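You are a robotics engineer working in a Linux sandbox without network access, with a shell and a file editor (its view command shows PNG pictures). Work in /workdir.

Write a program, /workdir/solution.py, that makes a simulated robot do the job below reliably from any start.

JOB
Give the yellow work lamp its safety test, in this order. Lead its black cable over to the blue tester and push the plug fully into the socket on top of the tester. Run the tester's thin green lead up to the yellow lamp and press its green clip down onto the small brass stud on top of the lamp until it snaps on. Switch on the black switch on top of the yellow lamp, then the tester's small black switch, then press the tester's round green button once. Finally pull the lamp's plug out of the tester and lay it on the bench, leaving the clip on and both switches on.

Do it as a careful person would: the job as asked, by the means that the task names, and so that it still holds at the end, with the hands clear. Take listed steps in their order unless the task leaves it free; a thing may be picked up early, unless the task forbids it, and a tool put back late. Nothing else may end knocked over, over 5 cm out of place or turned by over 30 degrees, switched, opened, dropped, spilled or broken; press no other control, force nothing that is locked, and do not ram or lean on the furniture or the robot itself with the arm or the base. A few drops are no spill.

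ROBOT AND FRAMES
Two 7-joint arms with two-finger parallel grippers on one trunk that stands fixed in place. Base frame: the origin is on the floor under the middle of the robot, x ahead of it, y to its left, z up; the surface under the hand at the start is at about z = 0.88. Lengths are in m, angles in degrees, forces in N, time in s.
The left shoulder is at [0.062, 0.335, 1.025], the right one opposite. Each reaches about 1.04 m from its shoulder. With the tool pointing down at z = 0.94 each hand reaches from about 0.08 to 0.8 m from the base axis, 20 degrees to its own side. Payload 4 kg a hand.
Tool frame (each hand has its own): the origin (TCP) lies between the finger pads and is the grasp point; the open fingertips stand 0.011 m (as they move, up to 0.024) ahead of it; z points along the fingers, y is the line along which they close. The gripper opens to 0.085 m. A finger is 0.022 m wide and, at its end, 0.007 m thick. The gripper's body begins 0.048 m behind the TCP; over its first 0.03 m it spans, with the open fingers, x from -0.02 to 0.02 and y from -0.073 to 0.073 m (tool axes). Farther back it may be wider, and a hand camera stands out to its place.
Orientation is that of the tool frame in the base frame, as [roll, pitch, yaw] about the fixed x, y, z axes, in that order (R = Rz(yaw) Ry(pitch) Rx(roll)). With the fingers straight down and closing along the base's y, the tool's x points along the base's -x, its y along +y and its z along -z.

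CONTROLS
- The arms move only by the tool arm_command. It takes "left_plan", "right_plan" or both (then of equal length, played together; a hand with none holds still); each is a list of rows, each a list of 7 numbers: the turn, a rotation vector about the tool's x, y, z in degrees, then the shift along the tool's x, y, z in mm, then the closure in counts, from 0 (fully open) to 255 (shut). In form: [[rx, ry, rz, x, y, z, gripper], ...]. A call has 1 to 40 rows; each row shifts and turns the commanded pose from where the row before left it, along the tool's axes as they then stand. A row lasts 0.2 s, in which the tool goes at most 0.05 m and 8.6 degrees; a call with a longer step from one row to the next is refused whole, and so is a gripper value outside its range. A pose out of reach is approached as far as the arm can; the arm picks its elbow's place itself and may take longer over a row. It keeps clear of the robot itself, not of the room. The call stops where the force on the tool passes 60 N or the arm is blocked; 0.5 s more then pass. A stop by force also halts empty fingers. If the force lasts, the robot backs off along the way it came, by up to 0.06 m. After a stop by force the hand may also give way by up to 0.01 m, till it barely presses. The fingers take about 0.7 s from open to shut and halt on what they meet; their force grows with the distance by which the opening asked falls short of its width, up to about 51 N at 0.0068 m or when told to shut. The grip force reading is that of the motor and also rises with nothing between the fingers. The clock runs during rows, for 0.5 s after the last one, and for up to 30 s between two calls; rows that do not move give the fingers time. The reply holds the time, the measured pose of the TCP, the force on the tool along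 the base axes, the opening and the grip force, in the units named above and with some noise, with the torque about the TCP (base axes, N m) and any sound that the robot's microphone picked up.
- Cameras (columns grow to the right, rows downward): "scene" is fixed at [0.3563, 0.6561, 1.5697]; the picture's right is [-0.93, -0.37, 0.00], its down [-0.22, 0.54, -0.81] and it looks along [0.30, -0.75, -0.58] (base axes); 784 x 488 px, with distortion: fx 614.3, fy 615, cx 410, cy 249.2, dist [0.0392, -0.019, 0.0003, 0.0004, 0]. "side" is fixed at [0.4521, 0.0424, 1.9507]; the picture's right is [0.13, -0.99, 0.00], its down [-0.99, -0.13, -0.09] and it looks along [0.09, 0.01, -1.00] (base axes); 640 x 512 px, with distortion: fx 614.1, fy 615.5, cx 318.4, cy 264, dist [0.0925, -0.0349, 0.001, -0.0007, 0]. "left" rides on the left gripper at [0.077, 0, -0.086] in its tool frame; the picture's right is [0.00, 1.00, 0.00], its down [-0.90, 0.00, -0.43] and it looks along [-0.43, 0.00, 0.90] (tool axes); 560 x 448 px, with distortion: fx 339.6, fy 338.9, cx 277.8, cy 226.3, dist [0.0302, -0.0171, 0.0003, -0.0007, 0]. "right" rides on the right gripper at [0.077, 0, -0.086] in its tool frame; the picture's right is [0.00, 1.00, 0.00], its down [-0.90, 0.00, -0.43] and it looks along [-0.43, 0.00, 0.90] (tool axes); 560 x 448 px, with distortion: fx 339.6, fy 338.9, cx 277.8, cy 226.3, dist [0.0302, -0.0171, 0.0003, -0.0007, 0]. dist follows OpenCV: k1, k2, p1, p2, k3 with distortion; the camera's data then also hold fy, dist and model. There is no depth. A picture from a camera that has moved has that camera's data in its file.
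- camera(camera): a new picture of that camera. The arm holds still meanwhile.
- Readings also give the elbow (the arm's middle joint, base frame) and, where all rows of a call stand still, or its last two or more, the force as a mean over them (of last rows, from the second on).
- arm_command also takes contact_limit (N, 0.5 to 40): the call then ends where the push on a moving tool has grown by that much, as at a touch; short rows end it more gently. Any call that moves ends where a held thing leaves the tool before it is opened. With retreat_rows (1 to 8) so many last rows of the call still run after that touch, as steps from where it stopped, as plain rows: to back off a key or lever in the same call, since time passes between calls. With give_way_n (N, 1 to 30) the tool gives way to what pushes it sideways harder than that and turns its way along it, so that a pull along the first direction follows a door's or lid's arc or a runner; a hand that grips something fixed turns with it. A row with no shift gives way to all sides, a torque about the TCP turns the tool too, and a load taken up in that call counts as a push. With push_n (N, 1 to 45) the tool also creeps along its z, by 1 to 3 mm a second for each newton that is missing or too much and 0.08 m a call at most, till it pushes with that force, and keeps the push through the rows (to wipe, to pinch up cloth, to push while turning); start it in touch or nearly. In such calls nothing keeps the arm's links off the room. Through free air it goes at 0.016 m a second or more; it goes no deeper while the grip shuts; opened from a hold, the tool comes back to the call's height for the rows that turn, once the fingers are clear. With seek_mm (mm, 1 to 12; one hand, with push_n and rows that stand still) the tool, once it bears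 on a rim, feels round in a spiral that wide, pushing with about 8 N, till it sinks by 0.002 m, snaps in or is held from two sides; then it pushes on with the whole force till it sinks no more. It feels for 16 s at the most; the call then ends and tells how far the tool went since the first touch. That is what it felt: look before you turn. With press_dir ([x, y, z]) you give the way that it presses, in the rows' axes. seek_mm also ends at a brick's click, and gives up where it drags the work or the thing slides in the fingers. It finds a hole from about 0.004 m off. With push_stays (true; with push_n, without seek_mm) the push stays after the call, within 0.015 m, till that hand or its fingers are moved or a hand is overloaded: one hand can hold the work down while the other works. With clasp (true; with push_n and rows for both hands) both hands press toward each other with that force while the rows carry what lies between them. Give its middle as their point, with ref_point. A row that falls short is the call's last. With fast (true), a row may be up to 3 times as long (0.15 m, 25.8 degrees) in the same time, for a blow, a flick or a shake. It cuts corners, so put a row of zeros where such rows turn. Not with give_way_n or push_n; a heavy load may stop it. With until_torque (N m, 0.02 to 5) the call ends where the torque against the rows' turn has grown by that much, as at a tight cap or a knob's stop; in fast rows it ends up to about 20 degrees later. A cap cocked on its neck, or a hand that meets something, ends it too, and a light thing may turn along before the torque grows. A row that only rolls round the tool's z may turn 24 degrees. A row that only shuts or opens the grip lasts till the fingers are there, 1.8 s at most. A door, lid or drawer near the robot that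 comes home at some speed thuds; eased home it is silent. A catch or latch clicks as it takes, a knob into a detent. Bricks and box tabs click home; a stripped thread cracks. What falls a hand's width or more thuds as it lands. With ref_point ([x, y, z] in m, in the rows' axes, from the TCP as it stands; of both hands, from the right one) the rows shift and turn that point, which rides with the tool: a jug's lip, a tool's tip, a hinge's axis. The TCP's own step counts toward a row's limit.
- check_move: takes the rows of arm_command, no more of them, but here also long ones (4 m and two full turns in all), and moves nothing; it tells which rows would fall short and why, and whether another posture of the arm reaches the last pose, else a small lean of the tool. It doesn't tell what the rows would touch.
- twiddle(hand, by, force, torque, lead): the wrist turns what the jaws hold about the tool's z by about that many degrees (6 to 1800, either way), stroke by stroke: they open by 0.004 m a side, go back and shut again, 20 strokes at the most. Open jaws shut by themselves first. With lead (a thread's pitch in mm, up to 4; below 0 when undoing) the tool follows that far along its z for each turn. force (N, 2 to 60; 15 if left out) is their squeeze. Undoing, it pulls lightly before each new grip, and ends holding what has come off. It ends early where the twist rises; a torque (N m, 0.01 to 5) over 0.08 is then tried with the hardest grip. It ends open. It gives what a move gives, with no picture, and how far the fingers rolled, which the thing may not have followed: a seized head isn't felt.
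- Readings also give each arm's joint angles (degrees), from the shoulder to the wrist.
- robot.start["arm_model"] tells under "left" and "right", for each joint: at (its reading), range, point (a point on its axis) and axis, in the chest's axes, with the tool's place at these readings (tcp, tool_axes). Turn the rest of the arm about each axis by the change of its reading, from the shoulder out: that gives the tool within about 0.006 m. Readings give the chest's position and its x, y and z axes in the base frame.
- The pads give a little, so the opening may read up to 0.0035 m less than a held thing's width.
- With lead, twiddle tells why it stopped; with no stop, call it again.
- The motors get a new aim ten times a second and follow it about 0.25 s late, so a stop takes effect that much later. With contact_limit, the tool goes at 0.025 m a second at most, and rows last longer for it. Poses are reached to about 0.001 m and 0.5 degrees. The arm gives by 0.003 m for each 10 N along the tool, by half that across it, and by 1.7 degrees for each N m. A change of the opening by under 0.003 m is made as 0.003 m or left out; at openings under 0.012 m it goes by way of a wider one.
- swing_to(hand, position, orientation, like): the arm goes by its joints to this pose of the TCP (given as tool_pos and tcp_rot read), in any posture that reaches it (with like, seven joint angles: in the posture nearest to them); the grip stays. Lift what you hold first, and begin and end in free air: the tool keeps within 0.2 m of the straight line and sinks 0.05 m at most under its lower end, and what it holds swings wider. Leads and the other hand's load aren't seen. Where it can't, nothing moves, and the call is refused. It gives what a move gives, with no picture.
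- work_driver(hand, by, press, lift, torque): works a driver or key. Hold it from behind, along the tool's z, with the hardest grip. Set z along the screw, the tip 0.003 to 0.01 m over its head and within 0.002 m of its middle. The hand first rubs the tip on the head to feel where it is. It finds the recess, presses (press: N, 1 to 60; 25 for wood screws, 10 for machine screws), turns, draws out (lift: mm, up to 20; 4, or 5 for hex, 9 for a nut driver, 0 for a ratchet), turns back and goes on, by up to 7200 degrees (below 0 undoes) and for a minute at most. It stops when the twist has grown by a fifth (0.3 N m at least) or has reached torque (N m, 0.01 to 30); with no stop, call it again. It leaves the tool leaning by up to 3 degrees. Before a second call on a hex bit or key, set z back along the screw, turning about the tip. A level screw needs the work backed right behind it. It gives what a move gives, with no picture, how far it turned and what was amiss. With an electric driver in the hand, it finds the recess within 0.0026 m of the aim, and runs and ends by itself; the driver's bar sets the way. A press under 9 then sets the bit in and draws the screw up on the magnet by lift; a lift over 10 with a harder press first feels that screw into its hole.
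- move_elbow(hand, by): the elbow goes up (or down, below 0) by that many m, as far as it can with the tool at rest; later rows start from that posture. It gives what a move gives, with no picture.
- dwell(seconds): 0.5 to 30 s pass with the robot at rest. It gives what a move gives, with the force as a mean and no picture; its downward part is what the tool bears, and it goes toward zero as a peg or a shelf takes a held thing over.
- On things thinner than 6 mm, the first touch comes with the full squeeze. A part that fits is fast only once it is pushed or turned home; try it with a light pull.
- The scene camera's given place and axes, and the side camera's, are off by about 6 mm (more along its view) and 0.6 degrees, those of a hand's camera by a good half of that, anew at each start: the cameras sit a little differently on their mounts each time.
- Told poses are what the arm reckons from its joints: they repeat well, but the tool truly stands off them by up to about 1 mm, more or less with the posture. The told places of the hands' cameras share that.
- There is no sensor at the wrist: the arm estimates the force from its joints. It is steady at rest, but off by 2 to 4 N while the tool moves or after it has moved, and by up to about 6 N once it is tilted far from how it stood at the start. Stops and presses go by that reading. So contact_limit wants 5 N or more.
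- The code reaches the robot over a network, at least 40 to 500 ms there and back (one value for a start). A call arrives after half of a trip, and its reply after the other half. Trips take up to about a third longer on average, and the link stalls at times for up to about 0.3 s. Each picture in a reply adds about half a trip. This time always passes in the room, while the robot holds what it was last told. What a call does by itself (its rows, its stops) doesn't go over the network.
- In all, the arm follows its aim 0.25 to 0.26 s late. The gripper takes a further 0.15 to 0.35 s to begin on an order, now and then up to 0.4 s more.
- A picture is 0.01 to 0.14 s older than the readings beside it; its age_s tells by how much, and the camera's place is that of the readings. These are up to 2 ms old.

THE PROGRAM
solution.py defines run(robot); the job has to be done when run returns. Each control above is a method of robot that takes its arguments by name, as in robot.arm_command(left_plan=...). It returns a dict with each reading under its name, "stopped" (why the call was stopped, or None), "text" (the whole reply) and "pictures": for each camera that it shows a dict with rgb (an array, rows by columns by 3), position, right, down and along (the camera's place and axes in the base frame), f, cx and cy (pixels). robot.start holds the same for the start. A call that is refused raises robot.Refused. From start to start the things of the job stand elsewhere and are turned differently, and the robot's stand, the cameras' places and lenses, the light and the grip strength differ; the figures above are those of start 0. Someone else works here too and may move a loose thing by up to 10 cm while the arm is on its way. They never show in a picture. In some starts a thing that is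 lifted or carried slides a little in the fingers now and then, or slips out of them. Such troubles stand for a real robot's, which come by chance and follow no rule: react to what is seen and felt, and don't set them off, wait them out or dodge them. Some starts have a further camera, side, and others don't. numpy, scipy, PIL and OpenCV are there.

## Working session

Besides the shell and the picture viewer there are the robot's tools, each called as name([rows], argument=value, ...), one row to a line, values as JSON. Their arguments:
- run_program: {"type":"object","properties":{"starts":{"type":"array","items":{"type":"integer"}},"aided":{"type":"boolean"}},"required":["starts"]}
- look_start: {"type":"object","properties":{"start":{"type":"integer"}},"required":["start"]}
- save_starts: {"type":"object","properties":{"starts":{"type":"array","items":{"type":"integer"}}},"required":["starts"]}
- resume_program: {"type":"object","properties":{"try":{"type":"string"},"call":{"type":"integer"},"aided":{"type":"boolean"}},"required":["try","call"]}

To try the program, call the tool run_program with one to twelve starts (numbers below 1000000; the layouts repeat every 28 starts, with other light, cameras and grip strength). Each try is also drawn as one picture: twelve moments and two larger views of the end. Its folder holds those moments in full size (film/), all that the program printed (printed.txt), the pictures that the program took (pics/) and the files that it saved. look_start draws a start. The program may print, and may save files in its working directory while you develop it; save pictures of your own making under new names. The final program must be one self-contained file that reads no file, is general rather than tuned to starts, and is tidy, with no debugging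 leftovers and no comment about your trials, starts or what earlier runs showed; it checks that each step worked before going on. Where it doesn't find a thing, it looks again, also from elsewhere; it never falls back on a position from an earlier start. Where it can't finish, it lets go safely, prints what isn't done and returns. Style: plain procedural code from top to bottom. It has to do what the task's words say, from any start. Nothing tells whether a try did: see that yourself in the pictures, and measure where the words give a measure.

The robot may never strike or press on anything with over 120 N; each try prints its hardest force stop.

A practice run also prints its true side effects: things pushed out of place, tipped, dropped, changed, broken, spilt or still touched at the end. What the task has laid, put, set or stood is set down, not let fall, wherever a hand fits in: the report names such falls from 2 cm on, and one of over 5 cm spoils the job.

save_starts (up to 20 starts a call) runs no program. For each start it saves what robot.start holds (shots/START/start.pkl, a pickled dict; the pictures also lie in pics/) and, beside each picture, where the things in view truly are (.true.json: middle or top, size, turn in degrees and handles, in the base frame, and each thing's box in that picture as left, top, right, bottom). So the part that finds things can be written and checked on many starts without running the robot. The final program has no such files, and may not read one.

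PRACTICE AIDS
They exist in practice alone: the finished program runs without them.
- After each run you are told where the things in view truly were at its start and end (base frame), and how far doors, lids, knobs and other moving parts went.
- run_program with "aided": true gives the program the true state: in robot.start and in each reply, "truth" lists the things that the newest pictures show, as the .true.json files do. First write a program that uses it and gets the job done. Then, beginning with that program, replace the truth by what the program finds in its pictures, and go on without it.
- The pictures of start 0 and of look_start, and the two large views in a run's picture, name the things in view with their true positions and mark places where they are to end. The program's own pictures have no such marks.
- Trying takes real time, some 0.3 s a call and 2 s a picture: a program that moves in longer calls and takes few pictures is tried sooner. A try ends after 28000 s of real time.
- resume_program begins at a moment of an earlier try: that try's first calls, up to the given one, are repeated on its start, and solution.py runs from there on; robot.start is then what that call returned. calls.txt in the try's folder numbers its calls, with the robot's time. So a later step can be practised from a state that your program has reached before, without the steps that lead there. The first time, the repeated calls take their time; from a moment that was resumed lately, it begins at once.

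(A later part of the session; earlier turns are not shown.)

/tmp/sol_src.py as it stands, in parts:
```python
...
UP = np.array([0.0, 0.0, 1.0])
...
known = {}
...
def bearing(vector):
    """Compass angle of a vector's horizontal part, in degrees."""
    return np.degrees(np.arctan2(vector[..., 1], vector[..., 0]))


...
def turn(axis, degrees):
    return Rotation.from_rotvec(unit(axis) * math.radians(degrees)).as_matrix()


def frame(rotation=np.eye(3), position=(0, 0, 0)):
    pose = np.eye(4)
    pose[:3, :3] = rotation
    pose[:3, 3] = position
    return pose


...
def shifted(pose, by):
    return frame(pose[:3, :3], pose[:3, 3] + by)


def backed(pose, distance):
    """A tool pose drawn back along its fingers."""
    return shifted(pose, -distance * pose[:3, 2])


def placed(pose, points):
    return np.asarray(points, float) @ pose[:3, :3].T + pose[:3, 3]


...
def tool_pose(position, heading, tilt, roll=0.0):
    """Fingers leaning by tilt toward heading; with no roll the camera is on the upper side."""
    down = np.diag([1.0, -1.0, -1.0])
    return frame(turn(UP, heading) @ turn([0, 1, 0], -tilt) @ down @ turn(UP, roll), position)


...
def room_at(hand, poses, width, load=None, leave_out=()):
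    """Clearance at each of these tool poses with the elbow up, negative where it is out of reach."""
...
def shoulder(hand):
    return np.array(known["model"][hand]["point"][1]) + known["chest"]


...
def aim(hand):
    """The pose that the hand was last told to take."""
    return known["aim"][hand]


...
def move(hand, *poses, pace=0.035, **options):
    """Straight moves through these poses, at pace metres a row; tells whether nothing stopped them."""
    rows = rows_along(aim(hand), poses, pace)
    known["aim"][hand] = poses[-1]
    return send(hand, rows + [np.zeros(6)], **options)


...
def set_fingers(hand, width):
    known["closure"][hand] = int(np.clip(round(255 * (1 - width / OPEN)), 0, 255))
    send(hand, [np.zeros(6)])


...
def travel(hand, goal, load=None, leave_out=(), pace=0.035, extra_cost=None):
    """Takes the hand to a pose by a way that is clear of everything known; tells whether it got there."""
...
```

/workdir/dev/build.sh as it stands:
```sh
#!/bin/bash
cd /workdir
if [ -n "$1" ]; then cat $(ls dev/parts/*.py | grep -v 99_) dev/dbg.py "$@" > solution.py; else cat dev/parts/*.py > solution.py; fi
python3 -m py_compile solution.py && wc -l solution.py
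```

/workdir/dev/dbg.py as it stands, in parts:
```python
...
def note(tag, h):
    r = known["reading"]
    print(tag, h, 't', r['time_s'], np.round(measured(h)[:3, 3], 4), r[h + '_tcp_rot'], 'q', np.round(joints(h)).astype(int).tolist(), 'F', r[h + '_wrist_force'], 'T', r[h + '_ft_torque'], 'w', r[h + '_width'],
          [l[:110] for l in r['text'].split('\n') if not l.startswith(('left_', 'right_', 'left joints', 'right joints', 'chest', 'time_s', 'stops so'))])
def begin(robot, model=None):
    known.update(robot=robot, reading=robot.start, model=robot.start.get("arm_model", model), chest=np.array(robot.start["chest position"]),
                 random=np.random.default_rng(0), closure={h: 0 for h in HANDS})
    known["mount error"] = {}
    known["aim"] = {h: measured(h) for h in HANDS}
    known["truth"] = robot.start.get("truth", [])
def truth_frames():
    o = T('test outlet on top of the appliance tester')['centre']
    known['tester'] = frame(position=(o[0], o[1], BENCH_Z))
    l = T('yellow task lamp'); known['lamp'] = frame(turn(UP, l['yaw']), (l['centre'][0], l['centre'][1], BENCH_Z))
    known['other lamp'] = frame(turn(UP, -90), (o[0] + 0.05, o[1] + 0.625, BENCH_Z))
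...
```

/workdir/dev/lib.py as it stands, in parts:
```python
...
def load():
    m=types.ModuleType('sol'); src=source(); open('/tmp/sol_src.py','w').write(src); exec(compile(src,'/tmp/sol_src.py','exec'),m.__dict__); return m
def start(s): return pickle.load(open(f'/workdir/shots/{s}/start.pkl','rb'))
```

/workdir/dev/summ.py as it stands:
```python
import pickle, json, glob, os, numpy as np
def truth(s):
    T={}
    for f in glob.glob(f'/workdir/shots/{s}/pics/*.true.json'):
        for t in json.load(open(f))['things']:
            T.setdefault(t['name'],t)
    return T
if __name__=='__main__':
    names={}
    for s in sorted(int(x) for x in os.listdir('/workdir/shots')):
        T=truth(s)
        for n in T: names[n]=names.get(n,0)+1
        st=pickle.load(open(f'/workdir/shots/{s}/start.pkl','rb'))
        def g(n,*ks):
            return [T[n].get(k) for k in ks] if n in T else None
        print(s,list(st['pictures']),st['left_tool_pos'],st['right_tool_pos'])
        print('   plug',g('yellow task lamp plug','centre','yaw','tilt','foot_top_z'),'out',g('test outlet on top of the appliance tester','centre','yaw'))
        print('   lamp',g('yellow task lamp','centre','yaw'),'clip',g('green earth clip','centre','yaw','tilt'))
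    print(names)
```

run_program(starts=[0], aided=true)

```text
start 0: the program ran to its end; ended at 206 s after 160 calls; force stops 0; side effects: none; picture: runs/009_start0/film.png
truly, at the start (base frame, m): yellow task lamp plug middle [0.871, 0.069, 0.902], turned 174.0 degrees; test outlet on top of the appliance tester middle [0.6, -0.195, 0.958], turned 90.0 degrees; yellow task lamp middle [0.613, 0.248, 0.967], turned 11.0 degrees; yellow task lamp switch middle [0.614, 0.243, 1.06], turned to -0.0 degrees (shut 0.0, open 60.0); appliance tester power switch middle [0.565, -0.035, 0.95], turned to -0.0 degrees (shut 0.0, open 60.0); appliance tester test button middle [0.57, -0.09, 0.944], slid to -0.0 (shut 0.0, open 0.004); voltage pen switch middle [0.417, -0.333, 0.908], turned to -0.0 degrees (shut 0.0, open 60.0); voltage pen middle [0.407, -0.385, 0.891], turned 170.0 degrees; heat gun dial middle [0.505, -0.6, 1.095], turned to 0.0 degrees (shut 0.0, open 120.0); earth test lead middle [0.459, -0.034, 0.883]; electrician bench second drawer middle [0.526, -0.312, 0.762], slid to 0.0 (shut 0.0, open 0.34); white flex offcut middle [0.382, 0.025, 0.883]; green earth clip middle [0.52, 0.12, 0.897], turned -90.0 degrees; heat gun lead middle [0.762, -0.528, 1.041]
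truly, at the end (base frame, m): yellow task lamp plug middle [0.871, 0.069, 0.902], turned 174.0 degrees; test outlet on top of the appliance tester middle [0.6, -0.195, 0.958], turned 90.0 degrees; yellow task lamp middle [0.617, 0.246, 0.967], turned 12.0 degrees; yellow task lamp switch middle [0.618, 0.241, 1.06], turned to -0.0 degrees (shut 0.0, open 60.0); appliance tester power switch middle [0.575, -0.035, 0.95], turned to 60.0 degrees (shut 0.0, open 60.0); appliance tester test button middle [0.57, -0.09, 0.944], slid to -0.0 (shut 0.0, open 0.004); heat gun dial middle [0.505, -0.6, 1.095], turned to 0.0 degrees (shut 0.0, open 120.0); red task lamp switch middle [0.645, 0.43, 1.06], turned to -0.0 degrees (shut 0.0, open 60.0); green earth clip middle [0.656, 0.254, 1.071], turned -86.0 degrees; voltage pen switch middle [0.417, -0.333, 0.908], turned to -0.0 degrees (shut 0.0, open 60.0); voltage pen middle [0.407, -0.385, 0.891], turned 170.0 degrees; red task lamp middle [0.65, 0.43, 0.967], turned -90.0 degrees; ceiling rose middle [0.76, 0.41, 1.467], turned -89.0 degrees; ceiling rose middle [0.76, 0.31, 1.467], turned -89.0 degrees; cross screwdriver middle [0.753, -0.25, 1.465], turned -92.0 degrees; ceiling rose middle [0.76, 0.21, 1.467], turned -88.0 degrees
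truly, parts that move: yellow task lamp switch turns from 0 (shut) to 60 (open) degrees: -0 at the start, -0 to 2.9 on the way, -0 at the end; appliance tester power switch turns from 0 (shut) to 60 (open) degrees: -0 at the start, -0 to 60 on the way, 60 at the end; appliance tester test button slides from 0 (shut) to 4 (open) mm: -0 at the start, -0 to 4 on the way, -0 at the end; voltage pen switch turns from 0 (shut) to 60 (open) degrees: -0 at the start, -0 to -0 on the way, -0 at the end; heat gun dial turns from 0 (shut) to 120 (open) degrees: 0 at the start, 0 to 0 on the way, 0 at the end; electrician bench second drawer slides from 0 (shut) to 340 (open) mm: 0 at the start, 0 to 0 on the way, 0 at the end; red task lamp switch turns from 0 (shut) to 60 (open) degrees: -0 at the start, -0 to -0 on the way, -0 at the end; electrician bench first drawer slides from 0 (shut) to 340 (open) mm: 0 at the start, 0 to 0 on the way, 0 at the end
: [0.575, -0.035, 0.95], 'now': 60.0}
button right t 167.9 [ 0.5714 -0.0906  0.977 ] [-179.8, -0.1, 0.0] q [12, 40, -26, 65, 17, 78, -36] F [-0.3, 0.5, 1.2] T [-0.26, -0.27, 0.12] w 0.0 []
button 0 right t 170.4 [ 0.5712 -0.0905  0.9761] [-179.8, -0.1, -0.1] q [12, 40, -26, 65, 17, 78, -36] F [-0.4, 0.1, 1.2] T [-0.19, -0.26, 0.18] w 0.0 []
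button 1 right t 173.0 [ 0.5714 -0.0908  0.975 ] [-179.8, -0.1, -0.1] q [12, 40, -26, 65, 17, 78, -36] F [-0.3, 0.5, 1.2] T [-0.24, -0.26, 0.25] w 0.0 []
button 2 right t 175.5 [ 0.5715 -0.0905  0.9739] [-179.8, -0.1, -0.1] q [12, 40, -26, 65, 17, 78, -36] F [0.1, 0.5, 1.7] T [-0.24, -0.23, 0.2] w 0.0 []
    appliance tester test button {'centre': [0.57, -0.09, 0.944], 'now': -0.0}
button 3 right t 178.3 [ 0.5715 -0.0908  0.9732] [-179.8, -0.1, -0.1] q [12, 40, -26, 65, 17, 78, -36] F [0.4, 0.0, 1.5] T [-0.19, -0.11, 0.19] w 0.0 []
button 4 right t 180.8 [ 0.5715 -0.0906  0.9722] [-179.8, -0.1, -0.1] q [12, 41, -26, 65, 17, 78, -36] F [0.2, -0.1, 1.4] T [-0.22, -0.12, 0.26] w 0.0 []
button 5 right t 183.3 [ 0.5716 -0.0905  0.9716] [-179.8, -0.1, -0.1] q [12, 41, -26, 65, 17, 78, -36] F [0.8, -0.1, 2.7] T [-0.18, -0.12, 0.21] w 0.0 []
    appliance tester test button {'centre': [0.57, -0.09, 0.944], 'now': 0.0003}
button 6 right t 186.2 [ 0.5715 -0.0906  0.9706] [-179.8, -0.1, -0.1] q [12, 41, -26, 65, 17, 77, -36] F [0.3, -0.3, 3.1] T [-0.19, -0.12, 0.2] w 0.0 []
button 7 right t 188.9 [ 0.5715 -0.0905  0.9695] [-179.8, -0.1, -0.1] q [12, 41, -26, 65, 17, 77, -36] F [0.2, 0.0, 4.2] T [-0.26, -0.15, 0.16] w 0.0 []
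button 8 right t 191.3 [ 0.5716 -0.0904  0.9686] [-179.8, -0.1, -0.1] q [12, 41, -26, 66, 17, 77, -36] F [0.6, -0.3, 5.1] T [-0.22, -0.05, 0.16] w 0.0 []
    appliance tester test button {'centre': [0.57, -0.09, 0.941], 'now': 0.0032}
button 9 right t 194.2 [ 0.5716 -0.0904  0.9686] [-179.8, -0.1, -0.1] q [12, 41, -26, 66, 17, 77, -36] F [0.6, -0.4, 5.1] T [-0.19, -0.05, 0.15] w 0.0 []
button 10 right t 196.6 [ 0.5716 -0.0907  0.9677] [-179.8, -0.1, -0.1] q [12, 41, -26, 66, 17, 77, -36] F [0.6, -0.5, 6.3] T [-0.2, -0.05, 0.16] w 0.0 []
button 11 right t 199.2 [ 0.5715 -0.0907  0.9676] [-179.8, -0.1, -0.1] q [12, 41, -26, 66, 17, 77, -36] F [0.2, -0.7, 8.3] T [-0.2, -0.04, 0.15] w 0.0 []
    appliance tester test button {'centre': [0.57, -0.09, 0.94], 'now': 0.004}
up right t 201.2 [ 0.5712 -0.0906  1.0647] [-179.8, -0.1, 0.0] q [14, 39, -27, 51, 16, 93, -34] F [-0.9, 0.2, 1.0] T [-0.24, -0.25, -0.06] w 0.0 []
```

```bash
cd /workdir; d=$(ls -d runs/* | tail -1); sed -E 's/ q \[[^]]*\]//' $d/printed.txt | cut -c1-230 | grep -v '^\(left_\|right_\|chest\|left joints\|right joints\)'
```

```text
True
pre left t 24.4 [0.4972 0.12   0.9705] [-179.8, -20.2, 0.3] F [0.4, 1.1, -2.0] T [-0.06, -0.05, -0.01] w 0.0504 []
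grip left t 29.2 [0.5179 0.12   0.9151] [-179.9, -20.2, 0.3] F [1.5, 0.7, -1.5] T [-0.01, 0.09, -0.02] w 0.0231 []
    green earth clip {'centre': [0.52, 0.121, 0.897], 'yaw': -90.0, 'tilt': 0}
    green earth clip {'centre': [0.52, 0.121, 0.947], 'yaw': -90.0, 'tilt': 0}
True
over left t 37.3 [0.6497 0.2557 1.1014] [179.8, -20.4, 0.3] F [0.8, 0.7, -1.5] T [-0.03, 0.06, -0.06] w 0.0231 []
    green earth clip {'centre': [0.652, 0.256, 1.083], 'yaw': -90.0, 'tilt': 0}
    yellow task lamp {'centre': [0.613, 0.248, 0.967], 'yaw': 11.0, 'tilt': 0}
touch left t 40.4 [0.6501 0.2553 1.0906] [179.9, -20.3, 0.3] F [0.4, 1.4, -0.1] T [-0.19, 0.02, 0.09] w 0.0231 ['stopped in row 10 (left hand): the force on the tool changed by as much as was asked; the commanded pose now l']
    green earth clip {'centre': [0.652, 0.256, 1.073], 'yaw': -90.0, 'tilt': 0}
    yellow task lamp {'centre': [0.613, 0.248, 0.967], 'yaw': 11.0, 'tilt': 0}
push 10 left t 43.1 [0.6504 0.2549 1.0904] [179.9, -20.9, 0.3] F [-0.7, 2.1, 9.7] T [-0.19, 0.04, 0.13] w 0.0231 []

    green earth clip {'centre': [0.653, 0.255, 1.072], 'yaw': -90.0, 'tilt': 1}
    yellow task lamp {'centre': [0.613, 0.248, 0.967], 'yaw': 11.0, 'tilt': 0}
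push 20 left t 45.8 [0.6497 0.255  1.0893] [180.0, -21.5, 0.3] F [-2.6, 2.7, 18.7] T [-0.15, 0.16, 0.15] w 0.0231 ['heard: snap']
rce: [-0.68, -0.91, 0.29]
heard: snap
    green earth clip {'centre': [0.652, 0.255, 1.071], 'yaw': -90.0, 'tilt': 0}
    yellow task lamp {'centre': [0.613, 0.248, 0.967], 'yaw': 11.0, 'tilt': 0}
push 30 left t 48.5 [0.6494 0.2549 1.0892] [-180.0, -22.1, 0.3] F [-4.3, 3.6, 29.9] T [-0.17, 0.22, 0.13] w 0.0231 []
ight_mean force: [-0.67, -0.92, 0.31]
    green earth clip {'centre': [0.652, 0.255, 1.071], 'yaw': -90.0, 'tilt': 0}
    yellow task lamp {'centre': [0.613, 0.248, 0.967], 'yaw': 11.0, 'tilt': 0}
pull left t 51.4 [0.6495 0.2549 1.0892] [-180.0, -22.1, 0.3] F [-4.4, 3.4, 28.6] T [-0.15, 0.15, 0.17] w 0.0231 []
pull left t 54.0 [0.6495 0.2549 1.0892] [-179.9, -22.1, 0.2] F [-3.9, 3.3, 27.4] T [-0.13, 0.13, 0.11] w 0.0231 []
pull left t 56.5 [0.6496 0.2549 1.0892] [-179.8, -22.0, 0.1] F [-3.7, 3.2, 26.1] T [-0.06, 0.11, 0.12] w 0.0231 []
pull left t 59.1 [0.6497 0.2548 1.0892] [-179.7, -22.0, 0.1] F [-3.0, 3.1, 25.1] T [-0.02, 0.12, 0.12] w 0.0231 []
pull left t 61.6 [0.6498 0.2548 1.0892] [-179.6, -21.9, 0.0] F [-2.6, 3.2, 23.9] T [-0.05, 0.16, 0.12] w 0.0231 []
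    green earth clip {'centre': [0.652, 0.255, 1.071], 'yaw': -88.0, 'tilt': 0}
    yellow task lamp {'centre': [0.613, 0.248, 0.967], 'yaw': 11.0, 'tilt': 0}
open left t 64.9 [0.6509 0.2552 1.0887] [-179.7, -21.9, 0.1] F [0.7, 1.5, -2.0] T [-0.14, -0.02, 0.03] w 0.0403 []
    green earth clip {'centre': [0.652, 0.255, 1.071], 'yaw': -88.0, 'tilt': 0}
    yellow task lamp {'centre': [0.613, 0.248, 0.967], 'yaw': 11.0, 'tilt': 0}
True
by toggle left t 72.7 [0.6141 0.2186 1.0827] [-179.9, -10.0, 10.5] F [-0.1, 1.7, 0.0] T [-0.22, -0.1, 0.02] w 0.0 []
toggle 0 left t 75.6 [0.6135 0.2203 1.0822] [-179.9, -10.0, 10.5] F [0.2, 1.8, 0.3] T [-0.23, 0.03, -0.03] w 0.0 []
toggle 1 left t 78.1 [0.6136 0.2222 1.0825] [180.0, -10.0, 10.5] F [0.2, 0.6, 0.4] T [-0.12, 0.07, -0.04] w 0.0 []
    yellow task lamp switch {'centre': [0.614, 0.243, 1.06], 'now': 0.8}
    yellow task lamp {'centre': [0.613, 0.248, 0.967], 'yaw': 11.0, 'tilt': 0}
toggle 2 left t 81.0 [0.6133 0.2226 1.0829] [179.9, -10.1, 10.4] F [2.2, -1.3, 1.1] T [-0.12, 0.12, -0.09] w 0.0 []
toggle 3 left t 83.7 [0.613  0.2241 1.0834] [179.8, -10.1, 10.3] F [1.4, -2.3, 1.3] T [-0.13, 0.05, -0.06] w 0.0 []
    yellow task lamp switch {'centre': [0.614, 0.245, 1.06], 'now': 2.9}
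    yellow task lamp {'centre': [0.613, 0.249, 0.967], 'yaw': 11.0, 'tilt': 0}
toggle 4 left t 86.5 [0.6127 0.2256 1.084 ] [179.8, -10.2, 10.3] F [1.5, -1.8, 1.0] T [-0.24, 0.03, 0.06] w 0.0 []
toggle 5 left t 89.0 [0.6122 0.2271 1.0844] [179.8, -10.2, 10.4] F [1.6, -2.3, 1.6] T [-0.25, -0.03, 0.01] w 0.0 []
    yellow task lamp switch {'centre': [0.613, 0.248, 1.061], 'now': 2.7}
    yellow task lamp {'centre': [0.613, 0.25, 0.968], 'yaw': 11.0, 'tilt': 1}
toggle 6 left t 91.9 [0.612  0.2296 1.0851] [179.8, -10.2, 10.4] F [1.7, -2.3, 1.8] T [-0.23, 0.03, -0.06] w 0.0 []
toggle 7 left t 94.4 [0.6115 0.2316 1.0857] [179.8, -10.3, 10.4] F [1.9, -2.4, 3.3] T [-0.25, 0.03, -0.07] w 0.0 []
    yellow task lamp switch {'centre': [0.612, 0.252, 1.062], 'now': 1.7}
    yellow task lamp {'centre': [0.612, 0.252, 0.969], 'yaw': 11.0, 'tilt': 3}
toggle 8 left t 97.3 [0.6114 0.2327 1.0859] [179.8, -10.3, 10.4] F [1.4, -2.7, 4.0] T [-0.21, -0.07, -0.04] w 0.0 []
toggle 9 left t 99.8 [0.6104 0.2351 1.0857] [179.8, -10.3, 10.4] F [0.8, -2.8, 4.7] T [-0.17, -0.15, 0.05] w 0.0 []
    yellow task lamp switch {'centre': [0.612, 0.256, 1.063], 'now': 0.9}
    yellow task lamp {'centre': [0.612, 0.254, 0.97], 'yaw': 11.0, 'tilt': 4}
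toggle 10 left t 102.7 [0.6099 0.2369 1.0857] [179.9, -10.3, 10.3] F [0.3, -2.8, 4.6] T [-0.18, -0.15, 0.0] w 0.0 []
toggle 11 left t 105.2 [0.6097 0.2386 1.0859] [179.9, -10.2, 10.3] F [-1.1, -3.8, 4.5] T [-0.02, -0.1, 0.0] w 0.0 []
    yellow task lamp switch {'centre': [0.611, 0.259, 1.064], 'now': 0.8}
    yellow task lamp {'centre': [0.612, 0.256, 0.971], 'yaw': 11.0, 'tilt': 5}
toggle 12 left t 108.1 [0.6095 0.2418 1.0836] [180.0, -10.1, 10.3] F [0.6, -2.9, 1.8] T [-0.04, -0.08, 0.07] w 0.0 []
toggle 13 left t 110.7 [0.609  0.2441 1.0836] [180.0, -10.1, 10.4] F [0.6, -2.9, 1.9] T [0.02, -0.02, 0.03] w 0.0 []
    yellow task lamp switch {'centre': [0.61, 0.265, 1.065], 'now': 2.1}
    yellow task lamp {'centre': [0.611, 0.259, 0.972], 'yaw': 11.0, 'tilt': 7}
    yellow task lamp switch {'centre': [0.618, 0.241, 1.06], 'now': -0.0}
    yellow task lamp {'centre': [0.617, 0.246, 0.967], 'yaw': 12.0, 'tilt': 0}
    green earth clip {'centre': [0.656, 0.254, 1.071], 'yaw': -86.0, 'tilt': 0}
True
by toggle right t 124.8 [ 0.531  -0.0354  0.9728] [-179.8, -10.1, -0.2] F [0.1, 0.3, 1.7] T [-0.19, 0.07, 0.28] w 0.0 []
toggle 0 right t 127.7 [ 0.5332 -0.0354  0.9729] [-179.8, -10.1, -0.2] F [0.0, 0.9, 0.4] T [-0.35, -0.04, 0.22] w 0.0 []
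toggle 1 right t 130.2 [ 0.5353 -0.0357  0.973 ] [-179.8, -10.1, -0.2] F [-1.0, 0.4, 0.7] T [-0.2, -0.22, 0.07] w 0.0 []
    appliance tester power switch {'centre': [0.565, -0.035, 0.95], 'now': -0.0}
toggle 2 right t 133.2 [ 0.5376 -0.0358  0.9731] [-179.8, -10.1, -0.2] F [-2.4, 0.1, 0.1] T [-0.33, -0.51, 0.12] w 0.0 []
toggle 3 right t 135.7 [ 0.5395 -0.035   0.973 ] [-179.8, -10.1, -0.2] F [-2.2, 0.4, 0.7] T [-0.38, -0.39, 0.19] w 0.0 []
    appliance tester power switch {'centre': [0.565, -0.035, 0.95], 'now': -0.0}
toggle 4 right t 138.6 [ 0.5414 -0.0356  0.9731] [-179.8, -10.1, -0.2] F [-2.8, -0.3, 0.4] T [-0.32, -0.44, 0.16] w 0.0 []
toggle 5 right t 141.1 [ 0.5428 -0.0351  0.9734] [-179.9, -9.9, -0.2] F [-4.9, -0.1, 1.2] T [-0.35, -0.24, 0.09] w 0.0 []
    appliance tester power switch {'centre': [0.565, -0.035, 0.95], 'now': 1.0}
toggle 6 right t 144.0 [ 0.5432 -0.035   0.9736] [-179.9, -9.7, -0.2] F [-7.3, -1.5, 1.5] T [-0.36, -0.27, 0.04] w 0.0 []
toggle 7 right t 146.6 [ 0.5436 -0.035   0.9739] [-179.9, -9.6, -0.1] F [-9.6, -2.1, 2.2] T [-0.33, -0.15, 0.04] w 0.0 []
    appliance tester power switch {'centre': [0.566, -0.035, 0.95], 'now': 3.9}
toggle 8 right t 149.6 [ 0.5486 -0.0344  0.9735] [-179.8, -9.9, -0.2] F [-3.5, 1.1, 0.2] T [-0.37, -0.04, 0.09] w 0.0 []
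toggle 9 right t 152.0 [ 0.5492 -0.0342  0.9735] [-179.8, -9.8, -0.1] F [-5.6, 1.6, 0.6] T [-0.44, -0.11, 0.05] w 0.0 []
    appliance tester power switch {'centre': [0.568, -0.035, 0.951], 'now': 20.3}
toggle 10 right t 154.9 [ 0.5538 -0.0357  0.9735] [-179.8, -10.1, -0.2] F [-1.1, 1.1, 0.4] T [-0.28, -0.23, 0.03] w 0.0 []
toggle 11 right t 157.4 [ 0.5558 -0.0349  0.9736] [-179.8, -10.1, -0.2] F [-1.4, 0.5, 0.2] T [-0.27, -0.3, 0.08] w 0.0 []
    appliance tester power switch {'centre': [0.575, -0.035, 0.95], 'now': 60.0}
toggle 12 right t 160.2 [ 0.5569 -0.0352  0.9738] [-179.8, -9.9, -0.2] F [-3.7, 0.7, 0.5] T [-0.21, -0.23, 0.01] w 0.0 []
toggle 13 right t 162.8 [ 0.5571 -0.0352  0.974 ] [180.0, -9.6, -0.1] F [-7.6, -0.5, 1.6] T [-0.24, -0.16, -0.02] w 0.0 []
    appliance tester power switch {'centre': [0.575, -0.035, 0.95], 'now': 60.0}
    appliance tester power switch {'centre': [0.575, -0.035, 0.95], 'now': 60.0}
button right t 167.9 [ 0.5714 -0.0906  0.977 ] [-179.8, -0.1, 0.0] F [-0.3, 0.5, 1.2] T [-0.26, -0.27, 0.12] w 0.0 []
button 0 right t 170.4 [ 0.5712 -0.0905  0.9761] [-179.8, -0.1, -0.1] F [-0.4, 0.1, 1.2] T [-0.19, -0.26, 0.18] w 0.0 []
button 1 right t 173.0 [ 0.5714 -0.0908  0.975 ] [-179.8, -0.1, -0.1] F [-0.3, 0.5, 1.2] T [-0.24, -0.26, 0.25] w 0.0 []
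button 2 right t 175.5 [ 0.5715 -0.0905  0.9739] [-179.8, -0.1, -0.1] F [0.1, 0.5, 1.7] T [-0.24, -0.23, 0.2] w 0.0 []
    appliance tester test button {'centre': [0.57, -0.09, 0.944], 'now': -0.0}
button 3 right t 178.3 [ 0.5715 -0.0908  0.9732] [-179.8, -0.1, -0.1] F [0.4, 0.0, 1.5] T [-0.19, -0.11, 0.19] w 0.0 []
button 4 right t 180.8 [ 0.5715 -0.0906  0.9722] [-179.8, -0.1, -0.1] F [0.2, -0.1, 1.4] T [-0.22, -0.12, 0.26] w 0.0 []
button 5 right t 183.3 [ 0.5716 -0.0905  0.9716] [-179.8, -0.1, -0.1] F [0.8, -0.1, 2.7] T [-0.18, -0.12, 0.21] w 0.0 []
    appliance tester test button {'centre': [0.57, -0.09, 0.944], 'now': 0.0003}
button 6 right t 186.2 [ 0.5715 -0.0906  0.9706] [-179.8, -0.1, -0.1] F [0.3, -0.3, 3.1] T [-0.19, -0.12, 0.2] w 0.0 []
button 7 right t 188.9 [ 0.5715 -0.0905  0.9695] [-179.8, -0.1, -0.1] F [0.2, 0.0, 4.2] T [-0.26, -0.15, 0.16] w 0.0 []
button 8 right t 191.3 [ 0.5716 -0.0904  0.9686] [-179.8, -0.1, -0.1] F [0.6, -0.3, 5.1] T [-0.22, -0.05, 0.16] w 0.0 []
    appliance tester test button {'centre': [0.57, -0.09, 0.941], 'now': 0.0032}
button 9 right t 194.2 [ 0.5716 -0.0904  0.9686] [-179.8, -0.1, -0.1] F [0.6, -0.4, 5.1] T [-0.19, -0.05, 0.15] w 0.0 []
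button 10 right t 196.6 [ 0.5716 -0.0907  0.9677] [-179.8, -0.1, -0.1] F [0.6, -0.5, 6.3] T [-0.2, -0.05, 0.16] w 0.0 []
button 11 right t 199.2 [ 0.5715 -0.0907  0.9676] [-179.8, -0.1, -0.1] F [0.2, -0.7, 8.3] T [-0.2, -0.04, 0.15] w 0.0 []
    appliance tester test button {'centre': [0.57, -0.09, 0.94], 'now': 0.004}
up right t 201.2 [ 0.5712 -0.0906  1.0647] [-179.8, -0.1, 0.0] F [-0.9, 0.2, 1.0] T [-0.24, -0.25, -0.06] w 0.0 []
```

```bash
cd /workdir; cat > /tmp/t1.py <<'E'
import sys,pickle,numpy as np,cv2
np.set_printoptions(suppress=True,precision=3,linewidth=200)
sys.path.insert(0,'dev'); import lib
from summ import truth
m=lib.load()
for s in range(28):
    T=truth(s); S=lib.start(s)
    m.known.clear(); m.known.update(model=S['arm_model'],chest=np.array(S['chest position']),reading=S)
    l=T['yellow task lamp']; o=T['test outlet on top of the appliance tester']['centre']; p=T.get('yellow task lamp plug')
    m.known['tester']=m.frame(position=(o[0],o[1],0.88)); m.known['other lamp']=m.frame(m.turn(m.UP,-90),(o[0]+0.05,o[1]+0.625,0.88))
    c=np.array([l['centre'][0],l['centre'][1],1.065])
    out=[]
    for h in m.HANDS:
        C=[(hd,t) for t in range(0,91,5) for hd in range(-90,91,10)]
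        r=m.room_at(h,[m.backed(m.tool_pose(c,hd,t),0.02) for hd,t in C],0.02)
        ok=[x for x,y in zip(C,r) if y>0.005]
        out.append((h,round(float(np.linalg.norm(c-m.shoulder(h))),2),min([t for _,t in ok]) if ok else None,len(ok)))
    print(s,'sock',o[:2],'lamp',l['centre'][:2],l['yaw'],out,'plug',p and (p['centre'][:2],p['yaw'],p['tilt']))
E
python3 /tmp/t1.py; cat runs/009_start0/calls.txt | cut -c1-150 | sed -n 30,56p
```

```text
0 sock [0.6, -0.195] lamp [0.613, 0.248] 11.0 [('left', 0.56, 0, 306), ('right', 0.8, 30, 122)] plug ([0.871, 0.069], 174.0, 15)
1 sock [0.65, -0.195] lamp [0.545, 0.397] 105.0 [('left', 0.49, 0, 322), ('right', 0.88, 40, 80)] plug ([0.926, 0.038], -175.0, 1)
2 sock [0.55, -0.195] lamp [0.548, 0.254] -26.0 [('left', 0.49, 0, 303), ('right', 0.76, 25, 138)] plug ([0.744, 0.128], 169.0, 3)
3 sock [0.55, -0.195] lamp [0.598, 0.276] 106.0 [('left', 0.54, 5, 246), ('right', 0.81, 30, 117)] plug ([0.685, 0.065], -36.0, 1)
4 sock [0.55, -0.145] lamp [0.614, 0.165] -173.0 [('left', 0.58, 10, 252), ('right', 0.75, 20, 160)] plug ([0.752, 0.047], 173.0, 1)
5 sock [0.55, -0.245] lamp [0.434, 0.33] -139.0 [('left', 0.37, 0, 309), ('right', 0.76, 25, 125)] plug ([0.786, -0.051], -103.0, 2)
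6 sock [0.65, -0.195] lamp [0.494, 0.356] -163.0 [('left', 0.43, 0, 320), ('right', 0.81, 30, 105)] plug ([0.901, 0.158], -162.0, 20)
7 sock [0.55, -0.195] lamp [0.55, 0.272] 169.0 [('left', 0.49, 0, 304), ('right', 0.77, 25, 129)] plug ([0.822, 0.161], -116.0, 0)
8 sock [0.65, -0.195] lamp [0.539, 0.28] 72.0 [('left', 0.48, 0, 324), ('right', 0.77, 25, 131)] plug ([0.879, 0.124], 178.0, 17)
9 sock [0.65, -0.195] lamp [0.503, 0.35] 1.0 [('left', 0.44, 0, 320), ('right', 0.81, 30, 106)] plug ([0.708, 0.065], 81.0, 27)
10 sock [0.6, -0.245] lamp [0.555, 0.208] 13.0 [('left', 0.51, 0, 311), ('right', 0.73, 20, 158)] plug ([0.792, -0.186], -58.0, 27)
11 sock [0.65, -0.245] lamp [0.882, 0.081] 83.0 [('left', 0.87, 40, 84), ('right', 0.92, 50, 62)] plug ([0.918, -0.083], -173.0, 2)
12 sock [0.55, -0.145] lamp [0.628, 0.284] 110.0 [('left', 0.57, 10, 227), ('right', 0.83, 35, 106)] plug ([0.788, 0.187], 7.0, 2)
13 sock [0.55, -0.195] lamp [0.61, 0.126] 88.0 [('left', 0.59, 10, 254), ('right', 0.72, 15, 176)] plug ([0.706, -0.009], 52.0, 18)
14 sock [0.65, -0.245] lamp [0.696, 0.152] 108.0 [('left', 0.67, 10, 236), ('right', 0.8, 30, 131)] plug ([0.794, -0.053], 81.0, 16)
15 sock [0.6, -0.245] lamp [0.718, 0.075] 167.0 [('left', 0.71, 20, 181), ('right', 0.77, 25, 152)] plug ([0.796, 0.187], -40.0, 1)
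16 sock [0.65, -0.195] lamp [0.867, 0.073] 110.0 [('left', 0.85, 35, 96), ('right', 0.9, 45, 72)] plug ([0.748, 0.105], 11.0, 0)
17 sock [0.55, -0.195] lamp [0.553, 0.233] -173.0 [('left', 0.5, 0, 302), ('right', 0.75, 20, 148)] plug ([0.797, 0.086], 80.0, 1)
18 sock [0.65, -0.195] lamp [0.55, 0.278] 0.0 [('left', 0.49, 0, 323), ('right', 0.78, 25, 126)] plug ([0.904, -0.046], 156.0, 17)
19 sock [0.55, -0.195] lamp [0.746, 0.103] -162.0 [('left', 0.72, 30, 155), ('right', 0.82, 35, 123)] plug ([0.792, 0.241], 73.0, 8)
20 sock [0.55, -0.245] lamp [0.765, 0.007] -55.0 [('left', 0.78, 35, 130), ('right', 0.78, 35, 136)] plug ([0.742, 0.139], -145.0, 70)
21 sock [0.55, -0.195] lamp [0.409, 0.338] 9.0 [('left', 0.35, 0, 303), ('right', 0.75, 25, 126)] plug ([0.813, -0.071], 161.0, 12)
22 sock [0.6, -0.195] lamp [0.846, 0.197] -6.0 [('left', 0.8, 35, 116), ('right', 0.95, 55, 49)] plug ([0.833, -0.133], -99.0, 1)
23 sock [0.6, -0.195] lamp [0.477, 0.39] 109.0 [('left', 0.42, 0, 314), ('right', 0.83, 35, 95)] plug ([0.782, -0.098], -144.0, 8)
24 sock [0.6, -0.195] lamp [0.664, 0.236] 126.0 [('left', 0.61, 10, 239), ('right', 0.83, 35, 112)] plug ([0.875, -0.052], -24.0, 7)
25 sock [0.65, -0.245] lamp [0.526, 0.259] 91.0 [('left', 0.47, 0, 321), ('right', 0.75, 20, 143)] plug ([0.9, -0.088], -109.0, 0)
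26 sock [0.55, -0.245] lamp [0.529, 0.165] -178.0 [('left', 0.5, 0, 304), ('right', 0.69, 10, 194)] plug ([0.735, 0.128], -115.0, 2)
27 sock [0.6, -0.195] lamp [0.498, 0.218] 169.0 [('left', 0.45, 0, 318), ('right', 0.7, 15, 171)] plug ([0.865, 0.073], 24.0, 7)
30 54.0 s arm_command
31 55.2 s arm_command
32 56.5 s arm_command
33 57.7 s arm_command
34 59.1 s arm_command
35 60.2 s arm_command
36 61.6 s arm_command
37 61.9 s camera
38 63.1 s arm_command
39 64.9 s arm_command
40 66.3 s arm_command
41 66.5 s camera
42 68.2 s arm_command
43 70.0 s arm_command
44 71.4 s arm_command
45 72.7 s arm_command
46 73.0 s camera
47 74.3 s arm_command
48 75.6 s arm_command
49 76.8 s arm_command
50 78.1 s arm_command
51 78.4 s camera
52 79.7 s arm_command
53 81.0 s arm_command
54 82.3 s arm_command
55 83.7 s arm_command
56 83.9 s camera
```

```bash
cd /workdir; cat > dev/x_tog.py <<'E'

import pickle
def look(h):
    r = known["robot"].camera(camera=h)
    if r.get("truth"): known["truth"] = r["truth"] + known["truth"]
def show(*names):
    for n in names:
        t = T(n); print('   ', n, {k: t.get(k) for k in ('centre', 'yaw', 'tilt', 'now') if k in t})
def strokes(pivot, around, pitch, sign):
    corners = [(x, y, 0.0238) for x in (-0.011, 0.011) for y in (-0.015, 0.015)]
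    rot = turn(UP, around) @ turn([0, 1, 0], pitch) @ np.diag([1., -1, -1])
    for r in np.arange(0.011, 0.022, 0.001):
        grip = backed(frame(rot, (0, 0, r)), 0.017)
        st = [frame(turn([1, 0, 0], sign * (30 - a))) @ grip for a in (0, 15, 30, 45)]
        if min(placed(p, corners)[:, 2].min() for p in st) > 0.0005: return [pivot @ p for p in st], r
def run(robot):
    begin(robot, pickle.load(open('/workdir/shots/0/start.pkl', 'rb'))['arm_model'] if 'arm_model' not in robot.start else None)
    look('scene'); truth_frames(); h = 'left'
    known['closure'][h] = 135
    known['clip'] = frame(position=T('green earth clip')['centre'])
    sign = 1
    for wants in ((90, 270), (0, 180), (45, 225), (135, 315)):
        look('scene'); truth_frames()
        sw = T('yellow task lamp switch'); sign = 1 if sw['now'] < 30 else -1
        pivot = frame(turn(UP, bearing(-np.array(sw['axis']))), sw['pivot'])
        best = None
        for around in wants:
            for pitch in range(-60, 61, 10):
                out = strokes(pivot, around, pitch, sign)
                if not out: continue
                room = room_at(h, out[0] + [backed(out[0][0], 0.04)], 0.022, leave_out=('lamp switch', 'lamp head')).min()
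                sc = min(room, 0.01) - abs(pitch) * 1e-5 + 0.002 * out[0][1][0, 0]
                if best is None or sc > best[0]: best = (sc, around, pitch, room, out)
        print('try', best[:4], best[4][1], sign)
        st = best[4][0]
        set_fingers(h, 0.026)
        if not travel(h, backed(st[0], 0.04)): print('no way'); continue
        move(h, st[0], pace=0.015); note('at', h)
        set_fingers(h, 0); note('grip', h); look(h); show('yellow task lamp switch', 'yellow task lamp')
        for p in st[1:]:
            move(h, p, pace=0.015); note('turn', h); look(h); show('yellow task lamp switch', 'yellow task lamp')
        set_fingers(h, 0.026); note('open', h)
        move(h, shifted(backed(aim(h), 0.03), [0, 0, 0.03])); look(h); show('yellow task lamp switch', 'yellow task lamp', 'green earth clip')
E
sed -i "s#begin(robot, pickle.load(open('/workdir/shots/0/start.pkl', 'rb'))\['arm_model'\] if 'arm_model' not in robot.start else None)#begin(robot, MODEL)#" dev/x_tog.py
python3 - <<'E'
import pickle,numpy as np
M=pickle.load(open('/workdir/shots/0/start.pkl','rb'))['arm_model']
import json
open('/workdir/dev/model0.py','w').write('\nMODEL = '+repr(json.loads(json.dumps(M,default=lambda a:a.tolist())))+'\n')
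E
dev/build.sh dev/model0.py dev/x_tog.py
```

```text
622 solution.py
```

resume_program(try="runs/009_start0", call=41, aided=true)

```text
start 0: the program ran to its end; ended at 146 s after 63 calls; force stops 0; side effects: none; picture: runs/010_start0/film.png
truly, at the start (base frame, m): yellow task lamp plug middle [0.871, 0.069, 0.902], turned 174.0 degrees; test outlet on top of the appliance tester middle [0.6, -0.195, 0.958], turned 90.0 degrees; yellow task lamp middle [0.613, 0.248, 0.967], turned 11.0 degrees; yellow task lamp switch middle [0.614, 0.243, 1.06], turned to -0.0 degrees (shut 0.0, open 60.0); appliance tester power switch middle [0.565, -0.035, 0.95], turned to -0.0 degrees (shut 0.0, open 60.0); appliance tester test button middle [0.57, -0.09, 0.944], slid to -0.0 (shut 0.0, open 0.004); voltage pen switch middle [0.417, -0.333, 0.908], turned to -0.0 degrees (shut 0.0, open 60.0); voltage pen middle [0.407, -0.385, 0.891], turned 170.0 degrees; heat gun dial middle [0.505, -0.6, 1.095], turned to 0.0 degrees (shut 0.0, open 120.0); earth test lead middle [0.459, -0.034, 0.883]; electrician bench second drawer middle [0.526, -0.312, 0.762], slid to 0.0 (shut 0.0, open 0.34); white flex offcut middle [0.382, 0.025, 0.883]; green earth clip middle [0.52, 0.12, 0.897], turned -90.0 degrees; heat gun lead middle [0.762, -0.528, 1.041]
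truly, at the end (base frame, m): yellow task lamp plug middle [0.871, 0.069, 0.902], turned 174.0 degrees; test outlet on top of the appliance tester middle [0.6, -0.195, 0.958], turned 90.0 degrees; yellow task lamp middle [0.613, 0.249, 0.967], turned 11.0 degrees; yellow task lamp switch middle [0.614, 0.244, 1.06], turned to 0.0 degrees (shut 0.0, open 60.0); appliance tester power switch middle [0.565, -0.035, 0.95], turned to -0.0 degrees (shut 0.0, open 60.0); appliance tester test button middle [0.57, -0.09, 0.944], slid to -0.0 (shut 0.0, open 0.004); green earth clip middle [0.652, 0.257, 1.071], turned -89.0 degrees; red task lamp switch middle [0.645, 0.43, 1.06], turned to -0.0 degrees (shut 0.0, open 60.0); red task lamp middle [0.65, 0.43, 0.967], turned -90.0 degrees; earth test lead middle [0.496, 0.088, 0.93]; yellow task lamp lead middle [0.732, 0.221, 0.887]; heat gun dial middle [0.505, -0.6, 1.095], turned to 0.0 degrees (shut 0.0, open 120.0); red task lamp plug middle [0.891, 0.35, 1.04], turned -90.0 degrees; red task lamp lead middle [0.797, 0.369, 0.899]; voltage pen switch middle [0.417, -0.333, 0.908], turned to -0.0 degrees (shut 0.0, open 60.0); electrician bench first drawer middle [0.526, 0.209, 0.762], slid to 0.0 (shut 0.0, open 0.34)
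truly, parts that move: yellow task lamp switch turns from 0 (shut) to 60 (open) degrees: -0 at the start, -0 to 59.8 on the way, 0 at the end; appliance tester power switch turns from 0 (shut) to 60 (open) degrees: -0 at the start, -0 to -0 on the way, -0 at the end; appliance tester test button slides from 0 (shut) to 4 (open) mm: -0 at the start, -0 to -0 on the way, -0 at the end; voltage pen switch turns from 0 (shut) to 60 (open) degrees: -0 at the start, -0 to -0 on the way, -0 at the end; heat gun dial turns from 0 (shut) to 120 (open) degrees: 0 at the start, 0 to 0 on the way, 0 at the end; electrician bench second drawer slides from 0 (shut) to 340 (open) mm: 0 at the start, 0 to 0 on the way, 0 at the end; red task lamp switch turns from 0 (shut) to 60 (open) degrees: -0 at the start, -0 to -0 on the way, -0 at the end; electrician bench first drawer slides from 0 (shut) to 340 (open) mm: 0 at the start, 0 to 0 on the way, 0 at the end
, 50, 65, -115] F [-0.2, 0.7, -1.1] T [0.42, -0.06, -0.2] w 0.014 []
    yellow task lamp switch {'centre': [0.612, 0.252, 1.061], 'now': 45.2}
    yellow task lamp {'centre': [0.613, 0.249, 0.967], 'yaw': 11.0, 'tilt': 0}
open left t 122.3 [0.603  0.2443 1.0819] [163.7, -48.2, 68.7] q [42, 25, 12, 90, 50, 65, -115] F [0.0, -0.1, -1.9] T [0.44, -0.09, 0.02] w 0.026 ['heard: click']
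    yellow task lamp switch {'centre': [0.612, 0.254, 1.06], 'now': 59.3}
    yellow task lamp {'centre': [0.613, 0.249, 0.967], 'yaw': 12.0, 'tilt': 0}
    green earth clip {'centre': [0.652, 0.257, 1.071], 'yaw': -87.0, 'tilt': 0}
try (np.float64(0.006869067654488071), 315, -60, np.float64(0.006729305953311575)) 0.020000000000000007 -1
at left t 133.8 [0.598  0.2699 1.0708] [109.8, -67.9, 31.1] q [105, -75, 86, 128, 161, 12, -108] F [3.1, -0.2, 0.2] T [0.06, -0.16, -0.1] w 0.026 []
grip left t 135.5 [0.5978 0.2698 1.0709] [109.9, -68.0, 31.2] q [105, -75, 86, 128, 161, 12, -108] F [2.9, -0.9, 0.4] T [0.04, -0.14, 0.04] w 0.014 []
    yellow task lamp switch {'centre': [0.612, 0.254, 1.06], 'now': 59.0}
    yellow task lamp {'centre': [0.613, 0.249, 0.967], 'yaw': 12.0, 'tilt': 0}
turn left t 137.7 [0.5987 0.2642 1.0764] [150.0, -67.9, -6.1] q [104, -55, 89, 125, 147, 6, -102] F [1.2, 0.5, -2.1] T [-0.34, 0.09, -0.03] w 0.014 []
    yellow task lamp switch {'centre': [0.612, 0.251, 1.061], 'now': 45.1}
    yellow task lamp {'centre': [0.613, 0.249, 0.967], 'yaw': 12.0, 'tilt': 0}
turn left t 139.8 [0.6002 0.257  1.08  ] [179.7, -59.8, -32.8] q [106, -32, 98, 120, 142, -5, -103] F [2.4, 1.6, 0.5] T [-0.25, 0.12, -0.13] w 0.014 []
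    yellow task lamp switch {'centre': [0.613, 0.249, 1.061], 'now': 30.0}
    yellow task lamp {'centre': [0.613, 0.249, 0.967], 'yaw': 12.0, 'tilt': 0}
turn left t 141.9 [0.6016 0.249  1.082 ] [-164.2, -48.0, -46.0] q [120, -13, 117, 114, 146, -16, -110] F [3.2, 0.3, 1.7] T [-0.18, 0.16, -0.01] w 0.014 []
    yellow task lamp switch {'centre': [0.613, 0.246, 1.061], 'now': 14.3}
    yellow task lamp {'centre': [0.613, 0.249, 0.967], 'yaw': 11.0, 'tilt': 0}
open left t 144.0 [0.6016 0.249  1.0819] [-164.1, -48.1, -46.0] q [120, -13, 117, 114, 146, -16, -110] F [3.0, 0.3, -1.1] T [-0.01, 0.09, -0.04] w 0.026 ['heard: click']
    yellow task lamp switch {'centre': [0.614, 0.244, 1.06], 'now': 0.0}
    yellow task lamp {'centre': [0.613, 0.249, 0.967], 'yaw': 11.0, 'tilt': 0}
    green earth clip {'centre': [0.652, 0.257, 1.071], 'yaw': -89.0, 'tilt': 0}
```

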